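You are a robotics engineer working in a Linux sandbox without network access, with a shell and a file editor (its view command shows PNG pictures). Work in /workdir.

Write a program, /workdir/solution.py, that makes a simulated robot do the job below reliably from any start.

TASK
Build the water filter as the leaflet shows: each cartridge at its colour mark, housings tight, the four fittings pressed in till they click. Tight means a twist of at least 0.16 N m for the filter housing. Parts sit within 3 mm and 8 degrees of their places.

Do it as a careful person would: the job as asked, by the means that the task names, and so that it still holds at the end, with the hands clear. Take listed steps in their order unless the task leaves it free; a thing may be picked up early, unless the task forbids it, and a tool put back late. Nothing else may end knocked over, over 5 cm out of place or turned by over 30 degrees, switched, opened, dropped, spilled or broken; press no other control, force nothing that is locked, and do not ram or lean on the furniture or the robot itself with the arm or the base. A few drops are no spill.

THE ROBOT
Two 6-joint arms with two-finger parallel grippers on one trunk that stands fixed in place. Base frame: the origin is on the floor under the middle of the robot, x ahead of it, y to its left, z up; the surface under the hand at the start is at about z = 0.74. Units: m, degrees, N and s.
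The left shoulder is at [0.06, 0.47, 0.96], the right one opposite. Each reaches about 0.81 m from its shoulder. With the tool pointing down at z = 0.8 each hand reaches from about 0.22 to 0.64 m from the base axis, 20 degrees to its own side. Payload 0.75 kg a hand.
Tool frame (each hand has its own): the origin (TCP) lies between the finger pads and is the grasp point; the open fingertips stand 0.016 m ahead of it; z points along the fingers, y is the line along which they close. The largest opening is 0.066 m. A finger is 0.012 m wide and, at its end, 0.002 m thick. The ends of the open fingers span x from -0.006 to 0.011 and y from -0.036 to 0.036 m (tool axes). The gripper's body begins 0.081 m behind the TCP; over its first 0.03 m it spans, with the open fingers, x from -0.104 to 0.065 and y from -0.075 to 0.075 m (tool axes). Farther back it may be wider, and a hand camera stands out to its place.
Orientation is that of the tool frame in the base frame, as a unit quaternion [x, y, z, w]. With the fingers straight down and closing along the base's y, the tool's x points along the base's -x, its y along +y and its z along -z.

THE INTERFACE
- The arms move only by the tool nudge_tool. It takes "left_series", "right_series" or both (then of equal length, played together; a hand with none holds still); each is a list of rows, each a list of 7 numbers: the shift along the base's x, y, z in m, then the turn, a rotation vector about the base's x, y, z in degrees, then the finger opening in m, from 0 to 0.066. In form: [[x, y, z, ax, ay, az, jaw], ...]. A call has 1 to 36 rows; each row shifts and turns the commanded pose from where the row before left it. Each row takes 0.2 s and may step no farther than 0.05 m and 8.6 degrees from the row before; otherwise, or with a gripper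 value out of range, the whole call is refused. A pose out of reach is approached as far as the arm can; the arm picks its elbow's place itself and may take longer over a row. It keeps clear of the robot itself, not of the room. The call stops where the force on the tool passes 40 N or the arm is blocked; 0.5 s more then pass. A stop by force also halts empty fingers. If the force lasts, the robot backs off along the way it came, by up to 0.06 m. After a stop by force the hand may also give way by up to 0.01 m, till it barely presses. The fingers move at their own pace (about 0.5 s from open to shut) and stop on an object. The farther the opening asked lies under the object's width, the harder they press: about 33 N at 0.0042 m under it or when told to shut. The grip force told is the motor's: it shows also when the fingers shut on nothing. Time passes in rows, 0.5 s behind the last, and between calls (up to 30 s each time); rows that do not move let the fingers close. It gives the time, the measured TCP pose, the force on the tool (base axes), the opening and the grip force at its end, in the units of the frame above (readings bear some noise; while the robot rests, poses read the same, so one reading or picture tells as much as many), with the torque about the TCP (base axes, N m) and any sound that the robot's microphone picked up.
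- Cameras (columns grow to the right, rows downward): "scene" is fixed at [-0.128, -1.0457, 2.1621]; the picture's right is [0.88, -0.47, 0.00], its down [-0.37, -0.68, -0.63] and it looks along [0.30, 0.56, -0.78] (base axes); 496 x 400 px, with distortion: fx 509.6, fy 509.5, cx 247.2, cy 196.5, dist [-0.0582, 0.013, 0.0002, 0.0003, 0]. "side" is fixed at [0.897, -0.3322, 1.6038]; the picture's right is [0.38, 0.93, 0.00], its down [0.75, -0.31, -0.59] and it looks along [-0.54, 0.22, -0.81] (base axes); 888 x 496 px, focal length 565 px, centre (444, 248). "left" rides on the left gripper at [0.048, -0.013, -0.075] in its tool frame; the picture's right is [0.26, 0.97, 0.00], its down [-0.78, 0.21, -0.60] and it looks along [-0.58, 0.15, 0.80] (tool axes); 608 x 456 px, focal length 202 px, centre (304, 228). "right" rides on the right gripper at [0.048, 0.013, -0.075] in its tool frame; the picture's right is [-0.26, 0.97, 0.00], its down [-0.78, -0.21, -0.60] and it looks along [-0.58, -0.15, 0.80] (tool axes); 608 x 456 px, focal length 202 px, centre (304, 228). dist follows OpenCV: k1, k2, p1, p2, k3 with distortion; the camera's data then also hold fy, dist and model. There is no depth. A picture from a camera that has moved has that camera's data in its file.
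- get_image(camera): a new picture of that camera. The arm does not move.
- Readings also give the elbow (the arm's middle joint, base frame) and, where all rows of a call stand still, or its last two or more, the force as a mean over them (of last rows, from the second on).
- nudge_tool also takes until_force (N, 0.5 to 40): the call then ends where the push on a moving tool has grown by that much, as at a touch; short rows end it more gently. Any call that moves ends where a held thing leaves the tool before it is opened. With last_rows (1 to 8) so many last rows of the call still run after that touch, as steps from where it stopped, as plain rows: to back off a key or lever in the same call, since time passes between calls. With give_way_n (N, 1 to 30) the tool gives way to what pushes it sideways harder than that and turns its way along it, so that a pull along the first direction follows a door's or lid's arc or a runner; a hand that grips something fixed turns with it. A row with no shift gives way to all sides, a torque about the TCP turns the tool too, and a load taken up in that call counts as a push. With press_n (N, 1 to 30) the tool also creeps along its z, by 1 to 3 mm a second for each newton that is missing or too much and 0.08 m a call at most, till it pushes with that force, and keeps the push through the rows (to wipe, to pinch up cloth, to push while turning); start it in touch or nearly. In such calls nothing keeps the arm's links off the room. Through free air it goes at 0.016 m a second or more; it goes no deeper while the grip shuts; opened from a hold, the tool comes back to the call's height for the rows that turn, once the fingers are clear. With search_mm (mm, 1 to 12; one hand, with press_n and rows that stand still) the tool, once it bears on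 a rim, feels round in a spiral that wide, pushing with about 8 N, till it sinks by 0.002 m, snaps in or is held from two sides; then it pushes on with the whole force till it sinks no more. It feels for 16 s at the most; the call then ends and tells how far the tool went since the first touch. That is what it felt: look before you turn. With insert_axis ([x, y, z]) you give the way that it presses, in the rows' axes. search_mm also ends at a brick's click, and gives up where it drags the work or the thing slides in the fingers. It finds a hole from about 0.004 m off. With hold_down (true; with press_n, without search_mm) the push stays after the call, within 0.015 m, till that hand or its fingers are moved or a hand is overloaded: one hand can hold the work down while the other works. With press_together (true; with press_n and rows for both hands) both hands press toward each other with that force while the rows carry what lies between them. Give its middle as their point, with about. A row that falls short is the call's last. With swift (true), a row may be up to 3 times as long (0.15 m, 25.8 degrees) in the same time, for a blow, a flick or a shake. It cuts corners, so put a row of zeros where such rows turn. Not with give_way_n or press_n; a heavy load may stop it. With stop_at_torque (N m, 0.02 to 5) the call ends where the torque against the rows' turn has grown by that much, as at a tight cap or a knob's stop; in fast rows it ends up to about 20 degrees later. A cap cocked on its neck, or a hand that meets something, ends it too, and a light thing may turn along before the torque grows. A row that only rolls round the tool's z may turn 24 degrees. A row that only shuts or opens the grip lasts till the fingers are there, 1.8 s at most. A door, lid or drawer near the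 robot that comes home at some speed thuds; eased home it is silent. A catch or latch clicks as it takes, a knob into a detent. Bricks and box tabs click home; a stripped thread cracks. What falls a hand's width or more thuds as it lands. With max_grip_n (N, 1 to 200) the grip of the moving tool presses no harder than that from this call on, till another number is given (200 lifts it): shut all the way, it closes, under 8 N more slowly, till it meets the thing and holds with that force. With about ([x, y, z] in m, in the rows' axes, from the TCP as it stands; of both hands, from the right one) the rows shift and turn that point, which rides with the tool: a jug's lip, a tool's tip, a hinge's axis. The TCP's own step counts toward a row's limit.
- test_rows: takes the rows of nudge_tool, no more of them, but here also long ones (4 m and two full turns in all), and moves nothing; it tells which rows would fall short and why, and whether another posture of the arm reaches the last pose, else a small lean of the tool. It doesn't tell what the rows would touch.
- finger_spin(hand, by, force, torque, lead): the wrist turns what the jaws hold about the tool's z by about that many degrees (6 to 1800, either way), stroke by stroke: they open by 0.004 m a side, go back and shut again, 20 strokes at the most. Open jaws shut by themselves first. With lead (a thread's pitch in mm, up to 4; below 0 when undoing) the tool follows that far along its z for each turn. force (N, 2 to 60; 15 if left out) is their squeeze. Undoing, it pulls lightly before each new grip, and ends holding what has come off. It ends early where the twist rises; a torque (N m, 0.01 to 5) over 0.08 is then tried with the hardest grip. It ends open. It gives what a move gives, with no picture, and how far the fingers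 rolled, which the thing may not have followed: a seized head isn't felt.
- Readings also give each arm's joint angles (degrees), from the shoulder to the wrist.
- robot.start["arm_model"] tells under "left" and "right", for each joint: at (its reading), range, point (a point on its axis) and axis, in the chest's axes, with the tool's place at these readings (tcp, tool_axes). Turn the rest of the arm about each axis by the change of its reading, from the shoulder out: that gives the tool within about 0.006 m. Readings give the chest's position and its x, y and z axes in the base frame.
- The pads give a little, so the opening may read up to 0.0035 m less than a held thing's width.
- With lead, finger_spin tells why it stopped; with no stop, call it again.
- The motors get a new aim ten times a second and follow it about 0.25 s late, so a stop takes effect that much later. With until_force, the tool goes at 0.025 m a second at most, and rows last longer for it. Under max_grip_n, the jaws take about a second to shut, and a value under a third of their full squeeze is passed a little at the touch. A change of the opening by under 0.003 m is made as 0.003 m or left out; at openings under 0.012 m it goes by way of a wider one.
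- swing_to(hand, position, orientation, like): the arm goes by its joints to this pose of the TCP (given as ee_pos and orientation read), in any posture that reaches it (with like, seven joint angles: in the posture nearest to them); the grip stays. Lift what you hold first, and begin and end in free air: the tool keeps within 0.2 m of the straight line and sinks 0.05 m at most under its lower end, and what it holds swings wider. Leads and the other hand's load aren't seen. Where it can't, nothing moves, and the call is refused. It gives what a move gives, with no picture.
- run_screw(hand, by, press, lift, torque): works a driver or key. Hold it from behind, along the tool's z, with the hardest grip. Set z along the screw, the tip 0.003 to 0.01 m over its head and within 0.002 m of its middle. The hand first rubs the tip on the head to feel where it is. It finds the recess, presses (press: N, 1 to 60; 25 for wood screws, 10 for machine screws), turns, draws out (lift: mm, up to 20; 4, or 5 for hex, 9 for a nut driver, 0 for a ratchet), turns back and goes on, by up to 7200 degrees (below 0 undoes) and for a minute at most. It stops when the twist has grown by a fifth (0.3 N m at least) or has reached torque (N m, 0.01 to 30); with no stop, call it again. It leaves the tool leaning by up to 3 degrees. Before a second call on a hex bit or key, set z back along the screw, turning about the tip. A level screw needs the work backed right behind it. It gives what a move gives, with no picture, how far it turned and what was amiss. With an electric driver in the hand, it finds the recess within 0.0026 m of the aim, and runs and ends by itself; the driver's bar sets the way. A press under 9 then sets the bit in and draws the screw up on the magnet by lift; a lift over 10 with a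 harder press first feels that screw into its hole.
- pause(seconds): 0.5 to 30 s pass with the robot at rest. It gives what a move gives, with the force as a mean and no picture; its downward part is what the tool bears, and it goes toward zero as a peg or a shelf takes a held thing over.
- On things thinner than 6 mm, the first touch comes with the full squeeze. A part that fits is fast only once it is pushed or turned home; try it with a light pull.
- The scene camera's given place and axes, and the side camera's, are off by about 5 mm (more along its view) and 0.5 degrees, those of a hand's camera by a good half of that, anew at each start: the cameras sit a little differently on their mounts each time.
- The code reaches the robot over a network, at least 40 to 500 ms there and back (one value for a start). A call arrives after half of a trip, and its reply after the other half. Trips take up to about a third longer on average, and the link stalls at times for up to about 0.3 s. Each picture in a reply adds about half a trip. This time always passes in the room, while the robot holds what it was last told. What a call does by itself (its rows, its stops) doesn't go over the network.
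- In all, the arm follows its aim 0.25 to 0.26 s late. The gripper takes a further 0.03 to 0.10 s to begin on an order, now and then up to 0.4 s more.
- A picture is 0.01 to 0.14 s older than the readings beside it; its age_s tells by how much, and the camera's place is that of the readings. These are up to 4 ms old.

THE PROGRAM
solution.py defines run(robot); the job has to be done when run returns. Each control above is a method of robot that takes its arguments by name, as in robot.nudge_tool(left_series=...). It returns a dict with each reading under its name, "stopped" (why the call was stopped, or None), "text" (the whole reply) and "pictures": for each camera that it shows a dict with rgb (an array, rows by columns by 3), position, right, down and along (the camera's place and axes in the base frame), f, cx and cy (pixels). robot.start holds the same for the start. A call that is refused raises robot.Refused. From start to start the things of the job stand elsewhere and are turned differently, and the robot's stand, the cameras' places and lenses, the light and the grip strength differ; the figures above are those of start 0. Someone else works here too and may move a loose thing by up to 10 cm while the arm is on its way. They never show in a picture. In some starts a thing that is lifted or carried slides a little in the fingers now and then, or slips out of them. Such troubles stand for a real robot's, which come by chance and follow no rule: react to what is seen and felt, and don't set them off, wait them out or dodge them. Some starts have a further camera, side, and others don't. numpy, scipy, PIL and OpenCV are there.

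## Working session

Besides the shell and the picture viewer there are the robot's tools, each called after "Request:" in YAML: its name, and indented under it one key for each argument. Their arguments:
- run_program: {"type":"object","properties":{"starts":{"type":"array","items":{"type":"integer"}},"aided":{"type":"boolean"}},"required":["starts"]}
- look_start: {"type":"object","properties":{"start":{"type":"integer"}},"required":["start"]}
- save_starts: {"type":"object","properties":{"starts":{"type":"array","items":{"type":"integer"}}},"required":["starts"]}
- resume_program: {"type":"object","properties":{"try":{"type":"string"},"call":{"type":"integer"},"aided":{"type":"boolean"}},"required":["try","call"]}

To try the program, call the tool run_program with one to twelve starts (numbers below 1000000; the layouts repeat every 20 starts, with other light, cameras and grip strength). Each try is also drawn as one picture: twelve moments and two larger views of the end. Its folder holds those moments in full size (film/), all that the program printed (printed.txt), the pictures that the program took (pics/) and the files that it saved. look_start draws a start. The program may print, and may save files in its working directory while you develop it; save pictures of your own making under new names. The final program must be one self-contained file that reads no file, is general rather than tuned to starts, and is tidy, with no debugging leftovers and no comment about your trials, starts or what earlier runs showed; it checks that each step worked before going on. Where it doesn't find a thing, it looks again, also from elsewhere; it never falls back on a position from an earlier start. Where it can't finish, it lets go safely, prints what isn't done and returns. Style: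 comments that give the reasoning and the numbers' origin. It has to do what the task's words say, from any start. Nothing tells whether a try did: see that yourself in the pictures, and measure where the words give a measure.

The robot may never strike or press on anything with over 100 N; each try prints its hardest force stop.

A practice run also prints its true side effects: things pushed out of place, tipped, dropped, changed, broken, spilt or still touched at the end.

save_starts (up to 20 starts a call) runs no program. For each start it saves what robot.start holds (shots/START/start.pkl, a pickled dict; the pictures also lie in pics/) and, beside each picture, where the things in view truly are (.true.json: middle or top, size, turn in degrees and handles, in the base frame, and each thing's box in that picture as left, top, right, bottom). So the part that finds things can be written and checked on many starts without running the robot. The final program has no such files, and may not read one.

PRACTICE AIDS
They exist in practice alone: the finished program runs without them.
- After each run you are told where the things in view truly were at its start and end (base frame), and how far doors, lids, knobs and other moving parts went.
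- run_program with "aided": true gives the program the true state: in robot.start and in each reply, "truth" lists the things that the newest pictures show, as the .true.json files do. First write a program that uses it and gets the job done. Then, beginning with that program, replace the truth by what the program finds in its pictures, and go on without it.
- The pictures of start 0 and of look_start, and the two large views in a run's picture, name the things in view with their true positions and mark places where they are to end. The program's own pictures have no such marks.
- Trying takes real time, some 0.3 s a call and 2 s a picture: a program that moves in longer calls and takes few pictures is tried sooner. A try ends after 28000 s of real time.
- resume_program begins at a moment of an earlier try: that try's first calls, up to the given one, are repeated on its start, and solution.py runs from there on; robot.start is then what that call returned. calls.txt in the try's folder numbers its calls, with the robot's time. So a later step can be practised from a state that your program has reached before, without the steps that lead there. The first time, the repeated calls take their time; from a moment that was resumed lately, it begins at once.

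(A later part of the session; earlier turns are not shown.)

```bash
cd /workdir; cat src/h_skills.py src/g_sight.py
```

```text
# -------------------------------------------------------------------- skills
# Where a part that has met a rim is tried next (mm): the fits have about 1 mm of play; the aim mostly errs by as much.
TAPS = [(0, 0, 0)] + [spin(turn(Z, k * 137.5 * DEG), 1.05 * np.sqrt(k) * X) for k in range(20)]
# A housing stands on its thread 9 mm above the seal and is home after three turns.
THREAD, HOME = 9.0, 1080 * DEG


def travel(arm, tool):
    arm.follow(*way(arm.world, arm, arm.joints(tool)))


def aim(arm, spot, height=0.0, offset=0.0):
    """The tool pose that puts the held part so far above a spot."""
    return shift(height * Z + offset) @ spot.pose @ invert(arm.held)


def above(part, spot):
    return (place(part.pose) - place(spot.pose))[2]


def push(arm, tool, force, aside=0.0, **options):
    """Moves the held part to where it may touch, bearing down on it with this force, and perhaps aside."""
    arm.world.jolt(0.15)
    return arm.line(tool, 0.15, rest=2, free=False, bend=arm.bend(aside - force * Z, place(arm.part.pose)), **options)


def inspect(arm):
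    """Finds how the part sits in the fingers: about as it was taken, as it was last seen, or slipped."""
    part, world = arm.part, arm.world
    if not arm.holds(part.kind.width[arm.row]):
        raise Trouble(f'the {part.kind.name} slipped out of the fingers')
    view = arm.look()
    if part.kind is SPOUT:                                              # too little of it is in view; touch has to tell
        return
    pads, taken = arm.tool() @ shift(PAD + 10 * Z), arm.tool() @ arm.taken
    give = doubt(pads, taken, (0.5, 0.3, 0.5), (0.7, 1, 0.7))
    if part.kind is SEAL:                                               # it droops from the pinch
        pinch = axes(np.cross(pads[:3, 1], taken[:3, 2]), pads[:3, 1], taken[:3, 2], place(pads))
        give = doubt(pinch, taken, (2, 0.3, 0.6), (2.5, 2, 2))
    # It may have slid down between the pads by up to some 25 mm. A freer fit has to beat what it gains by chance.
    slid = shift(np.arange(0, 25, 8)[:, None] * (pads[2, 1] * pads[:3, 1] - Z)) @ taken
    fits = [fit(world, [view], part, pose, give, (2.5, 1.2)) for pose in (taken, part.pose)]
    fits += [fit(world, [view], part, pose, doubt(pads, pose, (2.5, 0.5, 2.5), (2, 7, 2)), (6, 2.5, 1.2)) for pose in slid]
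    shares, poses, _ = map(np.array, zip(*fits))
    chance = np.r_[0, 0.15, [0.38] * len(slid)]
    best = np.argmax(shares * (1 - chance) + 0.3 * colour_score([Evidence(view, world, part)], part.shape, poses))
    if shares[best] > 0.26:
        part.pose, arm.held = poses[best], invert(arm.tool()) @ poses[best]
    if part.kind is METER:
        arm.regard(read_dial(world, [view], part))


def let_go(arm, jaw, back):
    """Opens the fingers and draws them back."""
    arm.relax()
    arm.part = None
    arm.grip(jaw)
    tools = arm.tool() @ shift(-np.linspace(back, 0, 6)[:, None] * Z)
    arm.line(tools[np.argmax(slack(arm.joints(tools)) > -4 * DEG)], 0.5, rest=2)


def insert(arm, spot):
    """Lowers the held part into its fit. Where it stays on the rim it is lifted and tried a little aside."""
    for count, offset in enumerate(TAPS):
        arm.line(aim(arm, spot, spot.depth + 2.5, offset), rest=2)
        if above(arm.part, spot) < spot.depth + 8:
            if count % 4 == 1:
                arm.world.jolt(0.5)
                inspect(arm)
            arm.settle(aim(arm, spot, spot.depth + 2.5, offset), 0.8)
            push(arm, aim(arm, spot, max(spot.depth - 7, 0), offset), 1.5)
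        height = above(arm.part, spot) - spot.depth
        if height > 4:                                                  # an early touch: it has slid down in the fingers
            arm.slid(shift(-height * Z) @ arm.part.pose)
            break
        if height < -3:
            inspect(arm)
            if above(arm.part, spot) < spot.depth - 2.5 and norm(place(arm.part.pose - spot.pose)[:2]) < 6.5:
                return
    arm.line(aim(arm, spot, spot.lift))
    raise Trouble(f'the {arm.part.kind.name} does not go in')


def lower(arm, spot):
    """Puts the held part down on the board or into a loose fit."""
    if spot.depth:
        insert(arm, spot)
    if above(arm.part, spot) > 1.5:
        push(arm, aim(arm, spot), 1)


def press(arm, spot):
    """Pushes a fitting home, harder and harder till it clicks; that takes 12 to 18 N."""
    insert(arm, spot)
    for force in (5, 12, 18, 24, 30, 36):
        if push(arm, aim(arm, spot), force, may_stop=True) or arm.part.fitted:
            return


def hook(arm, spot):
    """Puts a seal over its neck like a tyre: the far side first, drawn against the neck, then the pinched side."""
    def at(out, height, tilt):
        return spot.tipped(aim(arm, spot), out, height, tilt)

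    tilt = next((tilt for tilt in (18, 15) if slack(arm.joints(at(4, 15, tilt))) > -3 * DEG), spot.tilt)
    for deeper in range(3):
        arm.line(at(4, 15, tilt), rest=2)
        inspect(arm)
        arm.settle(at(4, 15, tilt), 1)
        push(arm, at(4, 0.135 * tilt - deeper, tilt), 0)                # two thirds of the far half are below the rim
        pull = 1.5 * place(at(0, 0, 0) - at(1, 0, 0))
        push(arm, at(0, -1.5, tilt), 2.5, pull)                         # the rim centres the flanks
        if norm(place(arm.tool() - at(0, 0, tilt))[:2]) < 5:            # else the pull has found no hold
            push(arm, at(0, -4, 0), 2, pull)
            return
    raise Trouble('the seal does not go over the neck')


def tamp(arm, tools):
    """Rubs lightly along tool poses with the fingertips as far apart as a seal's walls."""
    arm.jaw = 50.0
    travel(arm, shift(15 * Z) @ tools[0])
    arm.line(tools[0], rest=2)
    arm.settle(tools[0], 0.8)
    arm.world.jolt(0.5)
    arm.follow(arm.joints(tools[1:]), 0.04, rest=2, free=False, bend=arm.bend(-1.5 * Z, place(tools[-1])))
    arm.line(shift(40 * Z) @ arm.tool(), rest=2)
    arm.jaw = OPEN


def sweep(arm, seat, grasp, to, turned, pace, **options):
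    """Turns the hand round a housing's axis to an azimuth; clockwise it sinks with the thread. Gives the angle gone."""
    def azimuth():
        return heading(invert(seat.pose) @ arm.tool() @ invert(grasp))

    start = azimuth()
    angles = np.linspace(start, to, int(abs(to - start) / (3 * DEG)) + 2)[1:]
    heights = THREAD * np.maximum(1 - (turned + np.maximum(start - angles, 0)) / HOME, 0)
    arm.follow(arm.joints(shift(heights[:, None] * Z) @ seat.pose @ turn(Z, angles) @ grasp), pace, free=False, **options)
    return start - azimuth()
# ------------------------------------------------------------- finding things
SIGHT = 520.0                                                          # a hand camera's useful range


def find_board(views):
    """The robot's base in the work frame, to about 15 mm, and the share of all green that the board explains."""
    def level(x, y, z):
        return np.stack(np.broadcast_arrays(np.arange(*x, 5.0)[:, None], np.arange(*y, 5.0), z), -1)

    table, patch, green = level((0, 1000), (-900, 900), 740 - TABLE), level((-140, 350), (-500, 500), 0), 0
    for view in views:
        r, g, b = np.moveaxis(sample(cv2.GaussianBlur(view.image, (0, 0), 1), view.project(table)), -1, 0)
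        green = green + np.float32(view.shows(table) & (g > 1.06 * r + 0.01) & (g > 1.1 * b + 0.01))
    fits = []
    for yaw in range(-20, 21):
        local = spin(turn(Z, -yaw * DEG), patch)
        bare = np.float32((slab(local, BOARD, 0, 1) < 0) & (slab(local, MANIFOLD, 24.5, 1) > 0))
        score = cv2.matchTemplate(green, cv2.GaussianBlur(bare, (0, 0), 2), cv2.TM_CCORR)
        origin = table[np.unravel_index(score.argmax(), score.shape)] - patch[0, 0]
        fits.append((invert(shift(origin) @ turn(Z, yaw * DEG)), score.max() / max(green.sum(), 1) - 2e-4 * yaw ** 2))
    return max(fits, key=lambda fit: fit[1])


def find_leaflet(world, views):
    """Places the leaflet, which stands close behind the work, by its white sheet's edges against the table."""
    width, height, _ = LEAFLET
    share = np.linspace(0.02, 0.98, 30)[:, None]
    edges = np.vstack([(share - 0.5) * width * Y, share * height / 2 * Z + width / 2 * Y, share * height / 2 * Z - width / 2 * Y])
    for span, widths in ((25, (8, 5, 3)), (10, (4, 2)), (4, (2, 1))):
        pose, rows = world.leaflet, []
        points, along, outward = carry(pose, edges), *(spin(pose, np.repeat(v, 30, 0)) for v in ([Y, Z, Z], [-Z, Y, -Y]))
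        for view in views:
            seen = view.sees(points)
            if seen.any():
                pixels, normal, gain = view.across(points[seen], along[seen], outward[seen])
                steps, tints = profiles(view.tints, pixels, normal, span)
                rows.append((*peaks(steps, gaussian_filter1d(tints[..., 0] - tints[..., 1], 1.5, axis=1, order=1) / 0.03),
                             np.c_[gain[:, :2], np.cross(points[seen] - place(pose), gain)[:, 2]]))
        x = align(*map(np.concatenate, zip(*rows)), np.zeros(3), np.diag([15, 15, 3 * DEG]) ** 2, widths, 500)[1]
        world.leaflet = moved(pose, (x[0], x[1], 0, 0, 0, x[2]))


def likeness(tints, colours):
    """How much tints look like colours, from 0 to 1."""
    miss = (tints - MEANS[colours]) / SPREADS[colours]
    return 1 / (1 + (dot(miss, miss) / 10) ** 2)


def balance(view, world, gain):
    """Gives the view its tints. The gain that it returns serves for a later view that shows too little board."""
    points = np.stack(np.broadcast_arrays(np.arange(-33, 245, 14.0)[:, None], np.arange(-410, 411, 14.0), 0), -1).reshape(-1, 3)
    points = points[(world.block(points, np.inf) > 3) & (norm(points - view.eye) < 500)]
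    image = cv2.GaussianBlur(view.image, (0, 0), 0.6)
    colours = sample(image, view.project(points)[None])[0][view.sees(points, world)]
    colours = colours[colours[:, 1] > 1.08 * colours[:, ::2].max(1)]
    if len(colours) > 20:
        gain = GREEN / np.median(colours, axis=0)
    logs = np.log(image * np.float32(gain) + 0.03)
    view.tints = np.dstack([logs[..., 0] - logs[..., 1], logs[..., 2] - logs[..., 1], logs.mean(2)])
    view.tints[image.min(2) > 0.88] = 0.02, -0.07, -0.05                # clipped: white, whatever the cast
    return gain


def backing(view, world, pixels):
    """The colour of the bare ground behind pixels."""
    ground = view.at_height(pixels, 0)
    deck = np.minimum(world.block(ground), world.block(view.at_height(pixels, DECK), np.inf)) < 0
    return np.select([deck, slab(ground, BOARD, 0, 1) < 0], [COLOURS.index('white'), COLOURS.index('board')], COLOURS.index('wood'))


def backdrop(view, world):
    """For every other pixel: where its ray meets the board's level, how unlike the bare ground it looks, its weight."""
    pixels = np.stack(np.meshgrid(*(np.arange(0, size, 2.0) for size in view.size)), -1)
    ground, sheet = view.at_height(pixels, 0), invert(world.leaflet)
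    eye, local = carry(sheet, view.eye), carry(sheet, ground)
    through = eye + (local - eye) * (eye[0] / np.minimum(eye[0] - local[..., :1], -1e-3))
    leaflet = (local[..., 0] > -9) & (np.abs(through[..., 1]) < LEAFLET[0] / 2 + 4)
    known = (ground[..., 0] > -62) & (norm(ground[..., :2]) < 700) & ~leaflet      # the table's front edge is at -70
    colours = backing(view, world, pixels)
    usual = likeness(view.tints[::2, ::2], colours)
    usual[(colours == COLOURS.index('wood')) & (view.image[::2, ::2, :2].min(2) > 0.96)] = 1       # glare
    usual[cv2.morphologyEx(np.uint8(colours), cv2.MORPH_GRADIENT, np.ones((3, 3))) > 0] = 1        # borders
    return np.float32(ground), np.float32((1 - usual) * known), np.float32(0.3 + 0.7 * known)


class Evidence:
    """What a view, at half its size, says for and against each colour of a part that is not among the known things."""

    def __init__(self, view, world, part):
        view.backdrop = view.backdrop or backdrop(view, world)
        self.view, (self.ground, unusual, weight) = view, view.backdrop
        covered, (centres, radii) = np.zeros(unusual.shape, np.uint8), view.fingers
        fingers = np.split(centres[:, None] + (1.25 * radii[:, None, None] + 1.5) * DIRECTIONS, 2)
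        bodies = [finger[stretch].reshape(-1, 3) for finger in fingers for stretch in (np.s_[:-4], np.s_[-6:])]
        bodies += [carry(thing.pose, piece.hull) for thing in world.riders + world.parts
                   if thing is not part and view.shows(thing.middle, -150) for piece in thing.shape.solid]
        for body in bodies:
            corners = view.project(body).clip(-2000, 2000) / 2
            cv2.fillConvexPoly(covered, cv2.convexHull(corners.round().astype(np.int32)), 1)
        self.bare = weight * (1 - cv2.dilate(covered, np.ones((2, 2), np.uint8)))
        self.colours = np.unique(part.shape.colours)
        like = np.dstack([likeness(view.tints[::2, ::2], colour) for colour in self.colours])
        self.pro, self.contra = like * (unusual * self.bare)[..., None], (1 - like) * self.bare[..., None]

    def weigh(self, shape, poses):
        """For each pose, the sum of the evidence and of its weight."""
        eyes = carry(invert(poses), self.view.eye) - shape.middle
        directions = (eyes @ DIRECTIONS.T).argmax(1)
        points, colours = (table[directions] for table in shape.probes)
        x, y = np.moveaxis((self.view.project(carry(poses, points)) / 2 + 0.5).clip(-1, 999).astype(int), -1, 0)
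        inside = (x >= 0) & (y >= 0) & (x < self.bare.shape[1]) & (y < self.bare.shape[0])
        at = y * inside, x * inside, np.searchsorted(self.colours, np.arange(len(COLOURS)))[colours]
        pro, contra, bare = self.pro[at] * inside, self.contra[at] * inside, self.bare[at[:2]] * inside
        weight = np.minimum(200 / norm(eyes), 1.3) ** 2 / SPOTS
        telling = TELLING[colours[:, :SPOTS]] / TELLING[colours[:, :SPOTS]].mean(1, keepdims=True)
        return weight * (dot(telling, (pro - contra)[:, :SPOTS]) - 1.8 * pro[:, SPOTS:].sum(1)), weight * dot(telling, bare[:, :SPOTS])


def colour_score(evidence, shape, poses):
    total, middles = np.zeros((2, len(poses))), carry(poses, shape.middle)
    for one in evidence:
        near = one.view.shows(middles, -30) & (norm(middles - one.view.eye) < SIGHT)
        total[:, near] += one.weigh(shape, poses[near])
    return total[0] / (total[1] + 0.25)


def guesses(world, evidence, kind, zone):
    """Likely resting poses in the zone: random ones that put a spot of the part on a pixel of its colour, then bred."""
    shape, rng, rests = kind.shape, world.rng, np.array([rest for rest, _ in kind.rests])

    def best(poses, count):
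        scores = colour_score(evidence, shape, poses) - 9 * ~zone(carry(poses, shape.middle))
        marks, kept = carry(poses, kind.marks), []
        while len(kept) < count and scores.max(initial=-1) > -0.3:
            kept.append(scores.argmax())
            twins = carry(poses[kept[-1]] @ kind.symmetry[::24], kind.marks)
            gaps = norm(marks[:, None] - twins).max(2).min(1)
            scores -= 9 * (gaps < 10) + 0.6 / count * (gaps < 3 * shape.radius)                # keeps them varied
        return poses[kept]

    poses = np.zeros((0, 4, 4))
    for one in evidence:
        for colour, pro in zip(one.colours, np.moveaxis(one.pro, 2, 0)):
            chance = np.float64(pro ** 2 * (pro > 0.3) * zone(one.ground, 100) * (norm(one.ground - one.view.eye) < SIGHT)).ravel()
            count = int(min(3 * chance.sum(), 6000 / len(evidence) ** 0.5 / len(one.colours)))
            if count:
                pixels = 2.0 * np.c_[np.unravel_index(rng.choice(len(chance), count, p=chance / chance.sum()), pro.shape)[::-1]]
                attitude = turn(Z, rng.uniform(0, 2 * np.pi, count)) @ rests[rng.integers(len(rests), size=count)]
                spots = spin(attitude, rng.choice(shape.skin[shape.colours == colour], (count, 1)))[:, 0]
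                heights = spots[:, 2] - (attitude[:, 2, :3] @ shape.feet.T).min(1)
                heights += world.floor(one.view.at_height(pixels, heights))
                poses = np.r_[poses, shift(one.view.at_height(pixels, heights) - spots) @ attitude]
    for count, size in ((60, 6), (30, 4), (16, 2.5), (12, 1.5)):
        poses = np.repeat(best(poses, count), 25, axis=0)
        if not len(poses):
            return poses
        steps = size * rng.standard_normal((len(poses), 3)) * (np.arange(len(poses)) % 25 > 0)[:, None]
        middles = carry(poses, shape.middle)
        poses = resting(world, shape, shift(middles + steps * [1, 1, 0]) @ turn(Z, steps[:, 2] * 2.5 * DEG) @ shift(-middles) @ poses)
    poses = best(poses, 8)
    scores = colour_score(evidence, shape, poses)
    return poses[scores > scores.max(initial=-1) - 0.25]


def doubt(frame, pose, shifts, turns):
    """The covariance of a pose that may have shifted along a frame's axes and turned (degrees) about them."""
    slope = block_diag(frame[:3, :3], frame[:3, :3])
    slope[:3, 3:] = np.cross(frame[:3, :3].T, place(pose) - place(frame)).T
    return slope @ np.diag(np.r_[shifts, np.array(turns) * DEG] ** 2) @ slope.T


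def fit(world, views, part, prior, spread, sizes, creases=False):
    """Moves a pose till the part's outline lies on edges that have its colour inside; sizes are how far (mm) to look.

    Gives the share of the outline that fits, the pose and its covariance.
    """
    pose, lenient = prior, [COLOURS.index('chrome'), COLOURS.index('clear')]
    for size in sizes:
        rows = []
        for view in views:
            points, along, outward, colours = part.shape.outline(carry(invert(pose), view.eye), creases)
            points = carry(pose, points)
            seen = view.sees(points, world, [part])
            if seen.sum() > 4:
                scale = view.focal[0] / norm(points[seen] - view.eye).mean()
                pixels, normal, gain = view.across(points[seen], spin(pose, along[seen]), spin(pose, outward[seen]))
                steps, values = profiles(view.image, pixels, normal, max(int(size * scale), 1) + 3)
                strength = norm(2 * gaussian_filter1d(np.sqrt(values), 1.5, axis=1, order=1)) / 0.04
                tints = profiles(view.tints, pixels, normal, steps[-1] + 2)[1]
                like = likeness(tints, colours[seen, None])
                gate = (0.15 + 0.85 * like[:, :-8]) * (1 - 0.4 * like[:, 8:])
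                # Chrome and clear walls have no colour to go by, only the plain ground outside them.
                plain = likeness(tints[:, 8:], backing(view, world, pixels)[:, None])
                gate = np.where(np.isin(colours[seen, None], lenient), 0.35 + 0.65 * plain, gate)
                gate[colours[seen] < 0] = 0.8
                found, weight = peaks(steps, strength, gate)
                unit_size = max(scale * size / 2.5, 1)
                rows.append((found / unit_size, weight, np.c_[gain, np.cross(points[seen] - place(pose), gain)] / unit_size))
        if not rows:
            return 0.0, prior, spread
        columns = [np.concatenate(column) for column in zip(*rows)]
        _, x, information, matched = align(*columns, difference(prior, pose), spread, (1.5, 1), 300 * (size > 4))
        pose = moved(pose, x)
    return matched.sum() / (len(matched) + 5), pose, np.linalg.inv(information / 3 + np.linalg.inv(spread))


def judge(world, evidence, part, guess, spread, sizes):
    """Fits a part near a guess. Gives (quality, pose, covariance); quality adds up its outline's fit and its colours'."""
    middle = carry(guess, part.shape.middle)
    views = sorted((one.view for one in evidence if one.view.shows(middle, -30)), key=lambda view: norm(view.eye - middle))[:5]
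    _, pose, spread = fit(world, views, part, guess, spread, sizes)
    share = fit(world, views, part, pose, spread / 99, (1.8,), creases=True)[0]
    overlap = -world.distance(carry(pose, part.shape.skin), without=[part], limit=0).min()
    return share + colour_score(evidence, part.shape, pose[None])[0] - 0.1 * max(overlap - 2.5, 0), pose, spread


def standing(world, holder, yaw):
    """The pose of a part whose stem is in a holder. It leans to its heavy side in the loose ones on the board."""
    return holder_spot(world, holder, yaw).pose @ about(8 * Z, Y, (0.5 if holder[2] else 4) * DEG)


def find(world, views, part, hints, zone=None):
    """The best judged of the hinted poses, and of those in which a part may rest in the zone or stand in a holder."""
    evidence, best = [Evidence(view, world, part) for view in views], (-1, part.pose, part.spread)
    if zone:
        hints = chain(hints, guesses(world, evidence, part.kind, zone),
                      [standing(world, holder, yaw) for holder in part.kind.holders
                       for yaw in TURNS[::1 if part.kind is SPOUT else 99] if zone(np.array(holder[:3]))])
    for guess in hints:
        # Mostly a part lies flat, which pins its height and tilt; it may also lean, as on the board's edge.
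        for lean, handicap in ((0.2, 0), (6, 0.07)):
            spread = doubt(shift(carry(guess, part.shape.middle)), guess, (3, 3, lean / 2), (lean, lean, 8))
            quality, pose, spread = judge(world, evidence, part, guess, spread, (6, 2.5, 1.2))
            if quality - handicap > best[0]:
                best = quality - handicap, pose, spread
            if quality > 1.2 or quality < best[0] - 0.4:
                break
    return best


def presence(world, view, part):
    """How well the part's outline fits where it is thought to be; nil if it fits clearly better a little way off."""
    evidence, scores = [Evidence(view, world, part)], []
    for reach, sizes in ((1, (5, 2.5, 1.2)), (10, (20, 10, 5, 2.5, 1.2))):
        spread = part.spread + doubt(shift(part.middle), part.pose, (reach, reach, 0.2), (0.5, 0.5, 1 + reach))
        share, pose, _ = fit(world, [view], part, part.pose, spread, sizes)
        scores.append(share + 0.2 * colour_score(evidence, part.shape, pose[None])[0])
    return scores[0] * (scores[0] > scores[1] - 0.15)


def read_dial(world, views, meter):
    """The turn about its axis that makes the arcs of the meter's scale fit; none if they are not to be read."""
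    ring = circle((0, 0, 36.1), 10.7, 180)[0]
    angle = wrap(np.arctan2(ring[:, 1], ring[:, 0])) / DEG                # 0 is the dial's top
    arcs = np.select([np.abs(angle[:, None]) > 132, angle[:, None] > -30, angle[:, None] > -78],
                     [(0, 0), (-0.5, -0.3), (0.1, -0.7)], (0.7, 0))      # tints: blank, green, yellow, red
    turned = np.stack([np.roll(arcs - arcs.mean(0), k, axis=0) for k in range(180)])
    # The dial's place is sought along with its turn: 1 mm off would read as 5 degrees.
    offsets = np.array(list(product(*[np.arange(-3, 3.1, 0.5)] * 2, [0])))
    points = ring * np.linspace((0.85, 0.85, 1), (1.15, 1.15, 1), 5)[:, None] + offsets[:, None, None]
    score, total = np.zeros(180), 1e-6
    for view in views:
        eye = carry(invert(meter.pose), view.eye) - 36 * Z
        seen = view.sees(carry(meter.pose, ring), world, [meter])
        if unit(eye)[2] > 0.3 and seen.mean() > 0.7:
            tints = sample(view.tints, view.project(carry(meter.pose, points.reshape(-1, 180, 3))))
            tints = tints.reshape(points.shape).mean(1)[..., :2]
            tints = (tints - tints[:, seen].mean(1, keepdims=True)) * seen[:, None]
            matches = np.tensordot(tints, turned, ((1, 2), (1, 2))) / np.linalg.norm(turned[0])
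            best, weight = matches.max(1).argmax(), unit(eye)[2] * (200 / norm(eye)) ** 3
            score += weight * matches[best] / np.linalg.norm(tints[best])
            total += weight
    legible = score.max() / total > 0.6
    meter.oriented |= legible
    return turn(Z, legible * (2 * score.argmax() - 1) * DEG)


def read_marks(world, views):
    """The kinds of cartridge for the necks, by the coloured squares on the manifold's front; None if unclear."""
    tints = []
    for neck in NECKS:
        square = carry(world.manifold, np.array([(MANIFOLD[0][0], neck[1] + 26 + y, 16.5 + z) for y in (-2, 2) for z in (-2, 2)]))
        sizes = np.array([np.ptp(view.project(square), axis=0).prod() * view.sees(square, world).all()
                          * (unit(square[0] - view.eye)[0] > 0.25) for view in views])
        best = [views[k] for k in np.argsort(-sizes)[:3] if sizes[k] > 0]
        if not best:
            return None
        tints.append(np.median([sample(view.tints, view.project(square)[None])[0].mean(0) for view in best], axis=0))
    red, blue, bright = np.array(tints).T
    orange = np.argmax(red - blue)
    black, white = sorted({0, 1, 2} - {orange}, key=lambda k: bright[k])
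    if np.ptp(red - blue) < 0.4 or bright[white] - bright[black] < 0.3:
        return None
    return [CARTRIDGES[[white, black, orange].index(k)] for k in range(3)]
```

```bash
cd /workdir; cat src/i_job.py
```

```text
# ------------------------------------------------------------------- the job
PARK = np.array([0, -30, 115, 0, 80, 0]) * DEG
# The left hand's poses for a look round (the right hand's are mirrored): place, then in degrees the heading
# away from the arm's own, the lean from upright, and the roll. They vary so as to calibrate the arm.
SURVEY = [((20, 150, 230), 0, 5, 0), ((60, 90, 190), 20, 30, 0), ((40, 120, 210), -20, 15, 70), ((110, 60, 190), -25, 45, 0),
          ((210, 230, 220), 0, 25, -50), ((200, 360, 220), 10, 20, 20), ((30, 420, 200), 20, 10, -30), ((-10, 290, 200), 0, 10, 0)]
# Parts with telling colours are sought first, so that they are masked when the others are.
STOCK = [CARTRIDGES[2], *[PLUG] * 3, *[HOUSING] * 3, CARTRIDGES[1], *[SEAL] * 3, CARTRIDGES[0], WHEEL, ELBOW, METER, SPOUT]
STATIONS = np.array(list(product((30, 250), range(-440, 441, 220), [0])))      # where a search looks
# A seal on its seat, and the ways it can hang on the neck instead: tilted by so much, sunk, and off towards its low side.
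HANGING = np.array([UPRIGHT] + [yaw @ shift((aside, 0, 18)) @ turn(Y, tilt * DEG) @ shift(-sunk * Z) for yaw in TURNS[::3]
                                for tilt, sunk, aside in ((10, 4, 0), (20, 2, 1), (33, 1, 1), (36, 1, 8), (34, 3, 16))])
TIME_LIMIT = 3000                                                      # s; about twice what the whole job takes
SURE = 0.65                                                            # look-alikes reach a quality of 0.6 at most


def outlook(arm, at, swing, lean, roll):
    """A survey pose, drawn back towards the shoulder till it is in reach."""
    side = SIDES[arm.name]
    at = np.array(at) * [1, side, 1]
    away = unit((at - place(arm.base())) * [1, 1, 0])
    tools = (shift(at - np.arange(0, 300, 20)[:, None] * away) @ turn(Z, np.arctan2(away[1], away[0]) + side * swing * DEG)
             @ turn(Y, np.pi - lean * DEG) @ turn(Z, side * roll * DEG))
    return tools[np.argmax(slack(arm.joints(tools)) > 0)]


def workspace(points, margin=0):
    return (np.abs(points[..., 0] - 160) < 240 + margin) & (np.abs(points[..., 1]) < 560 + margin)


def seated(part, seat):
    return norm(part.middle - carry(seat.pose, part.shape.middle)) < 5 and abs(part.pose[2, 2]) > 0.98


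class Job:
    def __init__(self, robot):
        fixed = [name for name in robot.start['pictures'] if name not in SIDES]
        pictures = [robot.start['pictures'][name] for name in fixed]
        for _ in range(3):
            stand, share = find_board([View(picture, camera_pose(picture)) for picture in pictures])
            if share > 0.4:
                break
            pictures = [robot.get_image(camera=name)['pictures'][name] for name in fixed]
        else:
            raise Trouble('the board is not in sight')
        self.world, self.deadline = World(stand), robot.start['time'] + TIME_LIMIT
        self.faults = Trouble, robot.Refused, ValueError                # the last: a fit or a choice with nothing to go on
        self.arms = [Arm(robot, name, self.world) for name in SIDES]

    def park(self, *arms):
        for arm in arms:
            if np.abs(arm.q - PARK).max() > 3 * DEG:
                travel(arm, arm.tool(PARK))

    def clear(self, arm):
        """One arm works at a time; the other waits in front of its shoulder."""
        self.park(*[other for other in self.arms if other is not arm])

    def move(self, arm, tool):
        if arm.reply['time'] > self.deadline:
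            self.deadline = np.inf                                      # what is left is the safe retreat
            raise TimeoutError('it is taking too long')
        self.clear(arm)
        travel(arm, tool)

    # -- finding the parts
    def survey(self):
        """Calibrates both arms and finds the leaflet, the marks and every part."""
        views, world = [], self.world
        for arm in self.arms:
            arm.sight_fingers(arm.look())
            arm.follow(np.linspace(arm.q, PARK, 30)[1:])
        for arm in self.arms:
            for pose in SURVEY:
                arm.follow(np.linspace(arm.q, arm.joints(outlook(arm, *pose)), 30)[1:])
                views.append(arm.look())
                arm.sight_fingers(views[-1])
            arm.follow(np.linspace(arm.q, PARK, 30)[1:])
        find_leaflet(world, views)
        for kind in STOCK:
            world.parts.append(Part(kind, shift(-999 * Z)))
            self.seek(world.parts[-1], views, zone=workspace)
        for part in world.parts:
            if part.quality < 0.9:
                self.seek(part, views, [part.pose], workspace)
            if part.quality < SURE:
                part.lost, part.misses = True, 2
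        for part in world.parts:
            with suppress(Trouble):                                     # it may show once other parts are out of the way
                if part.lost:
                    self.hunt(part)
        closer = islice(self.looks((MANIFOLD[0][0] - 30, 55, 0)), 5)
        while not read_marks(world, views):
            views.append(next(closer, None))
            if not views[-1]:
                raise Trouble('the colour marks are not to be read')
        self.marks = read_marks(world, views)

    def looks(self, target, without=()):
        """Pictures of a point from above, each from another side."""
        for arm, tool in vantages(self.world, self.arms, np.array(target), without):
            self.move(arm, tool)
            yield arm.look()

    def seek(self, part, views, hints=(), zone=None):
        part.quality, part.pose, part.spread = find(self.world, views, part, hints, zone)
        if part.kind is METER:
            part.oriented = False
            part.pose = part.pose @ read_dial(self.world, views, part)
        if part.kind is SPOUT and part.pose[2, 2] > 0.95:                # a hole fixes its stem better than pictures do
            for holder in SPOUT_HOLDERS:
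                pose = standing(self.world, holder, turn(Z, heading(part.pose)))
                if norm(place(pose - part.pose)) < 8:
                    pinned = doubt(pose, pose, (0.3, 0.3, 0.3), (0.7, 0.7, 10))
                    pose = fit(self.world, views, part, pose, pinned, (10, 5, 2.5, 1.2))[1]
                    part.pose = standing(self.world, holder, turn(Z, heading(pose)))

    def confirm(self, part, view):
        """Whether the part is where it is thought to be; if so, its pose is refined."""
        if presence(self.world, view, part) < 0.3:
            return False
        spread = part.spread + doubt(shift(part.middle), part.pose, (1, 1, 0.2), (0.5, 0.5, 2))
        if part.kind is not SPOUT:                                      # chrome from the side misleads
            _, part.pose, part.spread = fit(self.world, [view], part, part.pose, spread, (5, 2.5, 1.2))
        if part.kind is METER:
            part.pose = part.pose @ read_dial(self.world, [view], part)
        return True

    def gone(self, part, view):
        """Whether a loose part ought to be in plain view and is not: someone may have put it in the hand's way."""
        return (not (part.fitted or part.verified or part.lost) and norm(part.middle - view.eye) < 280
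                and view.sees(carry(part.pose, part.shape.skin), self.world, [part]).mean() > 0.6
                and colour_score([Evidence(view, self.world, part)], part.shape, part.pose[None])[0] < -0.2
                and presence(self.world, view, part) < 0.2)

    def hunt(self, part, hints=()):
        """Looks for a part where it was; then, round by round, at one look-alike and over one more stretch of the table."""
        def unvisited(points, margin=0):
            return workspace(points, margin) & (norm((points[..., None, :] - visited)[..., :2]).min(-1) > 50 - margin)

        visited, hints = [np.maximum(part.middle, (-np.inf, -np.inf, 0))], [part.pose, *hints]
        sides, stations = self.looks(visited[0], [part]), sorted(STATIONS, key=lambda at: -norm(at - visited[0]))
        close, far = list(islice(sides, 4 if part.kind is SPOUT else 2)), []          # thin chrome takes more pictures
        while True:
            self.seek(part, close + far, hints, workspace)
            found = (part.quality > max(SURE + 0.16 - 0.015 * len(close + far), SURE - 0.07)
                     and any(view.shows(part.middle) and norm(view.eye - part.middle) < 300 for view in close + far))
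            if not found and (part.misses < 2 or not stations):
                # In shade, or white on white, only an outline shows. That will do where the part is expected.
                self.seek(part, close, hints)
                found = any(presence(self.world, view, part) > 0.3 for view in close)
            twins = [other for other in self.world.parts if other.kind is part.kind and other is not part and not other.lost]
            if found and all(norm(twin.middle - part.middle) > 12 for twin in twins):
                part.lost, part.verified = False, True
                part.oriented |= part.kind is SPOUT
                return
            if not stations:
                part.pose, part.lost = hints[0], True
                raise Trouble(f'the {part.kind.name} is not to be found')
            close += islice(sides, len(close) < 4)
            self.seek(part, close + far, zone=unvisited)
            visited.append(part.middle)
            for target in (visited[-1], stations.pop()):
                far += islice(self.looks(target, [part]), 1)

    # -- moving them
    def pick(self, arm, part, row):
        """Takes the part, unless the look from just above shows that the plan no longer fits."""
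        kind = part.kind
        grasp = kind.grasps[row, taking_costs(self.world, arm, part)[row].argmin()]
        planned, back = part.pose @ grasp, shift(-kind.back[row] * Z)
        arm.jaw, arm.row = kind.jaw[row], row
        self.move(arm, planned @ back)
        view = arm.look()
        if not (self.confirm(part, view) or part.verified):
            return self.hunt(part)
        for other in self.world.parts:
            if other is not part and self.gone(other, view):
                return self.hunt(other)
        tool = part.pose @ grasp
        change = difference(tool, planned)
        if norm(change[:3]) > 6 or norm(change[3:]) > 8 * DEG:
            return
        arm.settle(tool @ back, 2.5)
        arm.line(tool, rest=2)
        arm.settle(tool, 1.4, 1)
        arm.grip(0)
        arm.send(max_grip_n=200)
        part.verified = False
        # The jaws centre a part between them; a seal also rolls till the pinch is on its diameter.
        miss = place(arm.tool() - tool)
        part.pose = shift(miss * [1, 1, 0] if kind is SEAL else miss @ tool[:3, 1] * tool[:3, 1]) @ part.pose
        arm.hold(part)
        lifted = shift(28 * Z) @ arm.tool()
        if arm.holds(kind.width[row]):
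            arm.line(lifted, 0.4, rest=2)
            arm.settle(lifted, 9, 1)                                    # a stem can jam in its hole
        if norm(place(lifted - arm.tool())) > 14:
            let_go(arm, kind.jaw[row], kind.back[row])
            part.lost, part.misses = True, part.misses + 1
            raise Trouble(f'the {kind.name} does not come with the hand')
        inspect(arm)

    def hover(self, arm, spot):
        """Carries the held part above a spot. Gives whether it can be put there the way it now sits in the hand."""
        for _ in range(3):
            costs = placing_costs(self.world, arm, spot)
            if np.isinf(costs.min()):
                break
            miss = difference(arm.part.pose, shift(spot.lift * Z) @ spot.pose)
            if np.isfinite(costs[0]) and norm(miss[:3]) < 8 and norm(miss[3:]) < 10 * DEG:
                arm.settle(aim(arm, spot, spot.lift), 3)
                return True
            arm.regard(invert(arm.part.kind.symmetry[costs.argmin()]))
            self.move(arm, aim(arm, spot, spot.lift))
            inspect(arm)
        return False

    def put(self, arm, spot, skill):
        part = arm.part
        skill(arm, spot)
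        let_go(arm, part.kind.jaw[arm.row], part.kind.back[arm.row])
        part.pose, part.misses = spot.pose if spot.world else resting(self.world, part.shape, spot.pose), 0
        lean = 3 if spot.depth else 0.3                                 # the board pins its height and tilt
        part.spread = doubt(shift(part.middle), part.pose, (1.5, 1.5, lean / 3), (lean, lean, 5))

    def bring(self, part, goal, skill, patience=2):
        """Takes a part to its goal, by stopovers if need be, and puts it in with the skill. Plans anew after each step."""
        spots, enough = [goal], 8
        for _ in range(20):
            upright = part.pose[2, 2] > 0.9 and not any(arm.part for arm in self.arms)
            if part.lost or (upright and not part.verified and not part.oriented):
                self.hunt(part)
            try:
                enough, arm, row, spots = route(self.world, self.arms, part, goal, spots[:-1], enough + 1)
            except Blocked:
                if not patience or any(arm.part for arm in self.arms):
                    raise
                self.make_room(part, goal, patience - 1)
                continue
            if not arm.part:
                self.pick(arm, part, row)
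            elif self.hover(arm, spots[0]):
                spot = spots.pop(0)
                final = spot is goal and (part.oriented or skill is lower)
                self.put(arm, spot, skill if final else lower)
                if final:
                    return arm
        raise Trouble(f'the {part.kind.name} does not get to its place')

    def possible(self, part, goal, without):
        """Whether the part could be brought to its goal if some others were gone."""
        parts, self.world.parts = self.world.parts, [other for other in self.world.parts if other not in without]
        try:
            return bool(route(self.world, self.arms, part, goal, enough=40))
        except Blocked:
            return False
        finally:
            self.world.parts = parts

    def effort(self, part, goal):
        """The cost of bringing a part in one go; where that cannot be, a high one."""
        here, there = (np.array([grasp_costs(self.world, arm, part, spot).min(1) for arm in self.arms])
                       for spot in (Spot(part.pose), goal))
        return goal.cost + min((here + there).min(), 30 + here.min())

    def make_room(self, part, goal, patience):
        """Puts aside a loose part that keeps this one from its goal."""
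        near = sorted((other for other in self.world.parts if other is not part and not other.fitted),
                      key=lambda other: norm(other.middle - [part.middle, place(goal.pose)]).min() - other.shape.radius)[:4]
        for count, other in enumerate(near):
            if self.possible(part, goal, near[:count + 1]):
                home = other.pose
                for spot in sorted(islice(stopovers(self.world, other), 40), key=lambda spot: self.effort(other, spot))[:12]:
                    other.pose = spot.pose
                    helps = self.possible(part, goal, near[:count])
                    other.pose = home
                    if helps:
                        return self.bring(other, spot, lower, patience)
        raise Blocked(f'no room to bring the {part.kind.name} to its place')

    def recover(self):
        """After trouble: a part that is still held is put down, to be taken anew, and a hand near the work backs off."""
        for arm in self.arms:
            part, arm.rows = arm.part, []
            arm.reset_aim()
            if part and not part.fitted and arm.holds(part.kind.width[arm.row]):
                spot = min(islice(stopovers(self.world, part, [(shift(-place(part.pose)) @ part.pose, 40)]), 120),
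                           key=lambda spot: spot.cost + 2 * spot.depth + placing_costs(self.world, arm, spot).min())
                if not self.hover(arm, spot):
                    raise Trouble(f'no place to put down the {part.kind.name}')
                self.put(arm, spot, lower)
            elif part or arm.clearance(arm.tool()[None], arm.width, [], 20)[0] < 12:
                let_go(arm, arm.width + 14, 45)
                if part and not part.fitted:
                    part.lost, part.misses = True, part.misses + 1

    def persist(self, action, *arguments):
        """Tries something up to eight times."""
        for attempt in range(8):
            try:
                if attempt:
                    self.recover()
                return action(*arguments)
            except self.faults as trouble:
                last = trouble
        raise last

    # -- the steps
    def check(self, arm, part, seat):
        """Makes sure by pictures that the part is on its seat."""
        self.seek(part, [arm.look()], [seat.pose])
        if part.quality < 0.4 or not seated(part, seat):
            part.pose = seat.pose
            self.hunt(part)
            if not seated(part, seat):
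                raise Trouble(f'the {part.kind.name} does not sit right')

    def bed(self, seal, goal):
        """Gets a seal over its neck and down to the deck, which it may fail to drop to."""
        seat = Spot(shift((DECK - NECK_TOP) * Z) @ goal.local, world=self.world)
        for _ in range(10):
            if seal.lost:
                self.hunt(seal, seat.pose @ HANGING)
            if seated(seal, seat):
                return seat
            if norm((seal.middle - place(seat.pose))[:2]) < 5 and abs(seal.pose[2, 2]) > np.cos(27 * DEG):
                arm, tools = best_tamp(self.world, self.arms, seal, seat)    # lifted by one side, it would lock on the neck
                self.clear(arm)
                tamp(arm, tools)
            else:
                self.seek(seal, [self.bring(seal, goal, hook).look()], seat.pose @ HANGING)
                if seal.quality > 0.4 and seated(seal, seat):
                    return seat
            seal.pose, seal.lost = seat.pose, True
        raise Trouble('the seal does not sit right')

    def install(self, part, goal, skill):
        """Brings a part to its place and makes sure that it sits there."""
        if skill is hook:
            goal = self.bed(part, goal)
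        elif not part.fitted:
            arm = self.bring(part, goal, skill)
            if skill is press and not part.fitted:
                raise Trouble(f'the {part.kind.name} did not click')
            if skill is lower and part.kind is not HOUSING:
                self.check(arm, part, goal)
        part.pose, part.fitted = goal.pose, True

    def screw(self, housing, neck):
        """Turns a housing on in brisk strokes, and for the last part in short steps, till it is tight.

        The twist reads up to 0.17 N m from the wrist's friction alone. Over the last 30 degrees it rises to about
        0.4 N m, and then comes a hard stop, where a light grip slips before the manifold is dragged round.
        """
        world, seat = self.world, Spot(shift(neck + 40 * Z), world=self.world)
        arm, grasp, longest = best_stroke(world, self.arms, seat)
        start = shift(THREAD * max(1 - housing.turned / HOME, 0) * Z) @ seat.pose @ grasp
        arm.jaw, short, strain = OPEN, 7 * DEG, 0.0
        self.move(arm, start @ shift(-50 * Z))
        arm.look()
        arm.line(start, rest=2)
        while strain < 0.35:
            if housing.turned > HOME + 500 * DEG:
                raise Trouble('the housing does not get tight')
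            azimuth = min(longest / 2, max(HOME - housing.turned, 25 * DEG))
            sweep(arm, seat, grasp, azimuth, housing.turned, 1, rest=2)
            world.jolt(0.3)
            arm.look()
            arm.grip(0)
            while strain < 0.35 and azimuth > short / 2 - longest / 2:
                left = HOME - 25 * DEG - housing.turned
                brisk = left > short
                azimuth = max(azimuth - max(left, short), -longest / 2)
                housing.turned += sweep(arm, seat, grasp, azimuth, housing.turned, 1 if brisk else 0.3, rest=1 if brisk else 2,
                                        bend=arm.bend(-2 * Z, place(seat.pose)), max_grip_n=200 if brisk else 20)
                if not arm.holds(52):
                    raise Trouble('the fingers missed the housing')
                strain = 0.0 if brisk else max(strain + arm.twist - 0.24, 0)      # single readings scatter by 0.1
            arm.relax()
            arm.grip(OPEN)
        housing.pose, housing.tight = seat.pose, True
        let_go(arm, OPEN, 50)
        world.jolt(2)
        next(self.looks(carry(world.manifold, np.array([*SOCKETS['meter'], DECK]))))

    def steps(self):
        """The leaflet's steps in their order: kind of part, spot and skill. The middle neck is the hardest to get at.

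        The spout's tube rolls by up to 4 degrees to the left in the pads as it is lifted, and is fast once it has clicked.
        """
        def spot(at, z, lift, depth, yaw=0, tilt=0):
            return Spot(shift((*at[:2], z)) @ turn(Z, yaw * DEG), lift, depth, world=self.world, tilt=tilt)

        necks, marks = ([row[k] for k in (1, 0, 2)] for row in (NECKS, self.marks))
        return ([(SEAL, spot(neck, NECK_TOP, 17, 0, tilt=12), hook) for neck in necks]
                + [(mark, spot(neck, 36, 32, 22), lower) for neck, mark in zip(necks, marks)]
                + [(PLUG, spot(neck, 108, 22, 12), lower) for neck in necks]
                + [(HOUSING, spot(neck, 40 + THREAD, 92, 5.4), lower) for neck in necks]
                + [(ELBOW, spot(SOCKETS['elbow'], 31.6, 26, 16, 180), press), (METER, spot(SOCKETS['meter'], 31.6, 26, 16), press),
                   (SPOUT, spot(SOCKETS['spout'], 31, 38, 16, -92), press), (WHEEL, spot(SOCKETS['wheel'], 40, 23, 13), press)])

    def do(self, kind, goal, skill):
        loose = [part for part in self.world.parts if part.kind is kind and not part.fitted]
        if loose:
            part = min(loose, key=lambda part: self.effort(part, goal) + 100 * part.lost)
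            part.verified, part.oriented = False, part.oriented and kind is not SPOUT      # it may have been brushed since
            self.persist(self.install, part, goal, skill)
            if kind is HOUSING:
                self.persist(self.screw, part, place(goal.local) * [1, 1, 0])

    def retire(self):
        """Leaves the hands empty and clear of the work. A part for which no place is found goes straight down."""
        if any(arm.part for arm in self.arms):
            with suppress(*self.faults):
                self.persist(self.recover)
        for arm in self.arms:
            with suppress(*self.faults):
                if arm.part:
                    arm.line(aim(arm, Spot(resting(self.world, arm.part.shape, arm.part.pose))), may_stop=True, until_force=15)
                    let_go(arm, arm.width + 14, 45)
                self.persist(self.park, arm)


def run(robot):
    job = None
    try:
        job = Job(robot)
        job.survey()
        steps = job.steps()
        for step in steps + steps[-len(FITTINGS):]:                     # again for a fitting that has been knocked loose
            job.do(*step)
    except (Trouble, robot.Refused, ValueError, TimeoutError) as trouble:
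        print(f'Stopped: {trouble}.')
    undone = list(STOCK)
    if job:
        job.retire()
        for part in job.world.parts:
            if part.fitted and part.tight:
                undone.remove(part.kind)
    print('Not done: ' + ', '.join(kind.name for kind in undone) if undone else 'The filter is built.')
```

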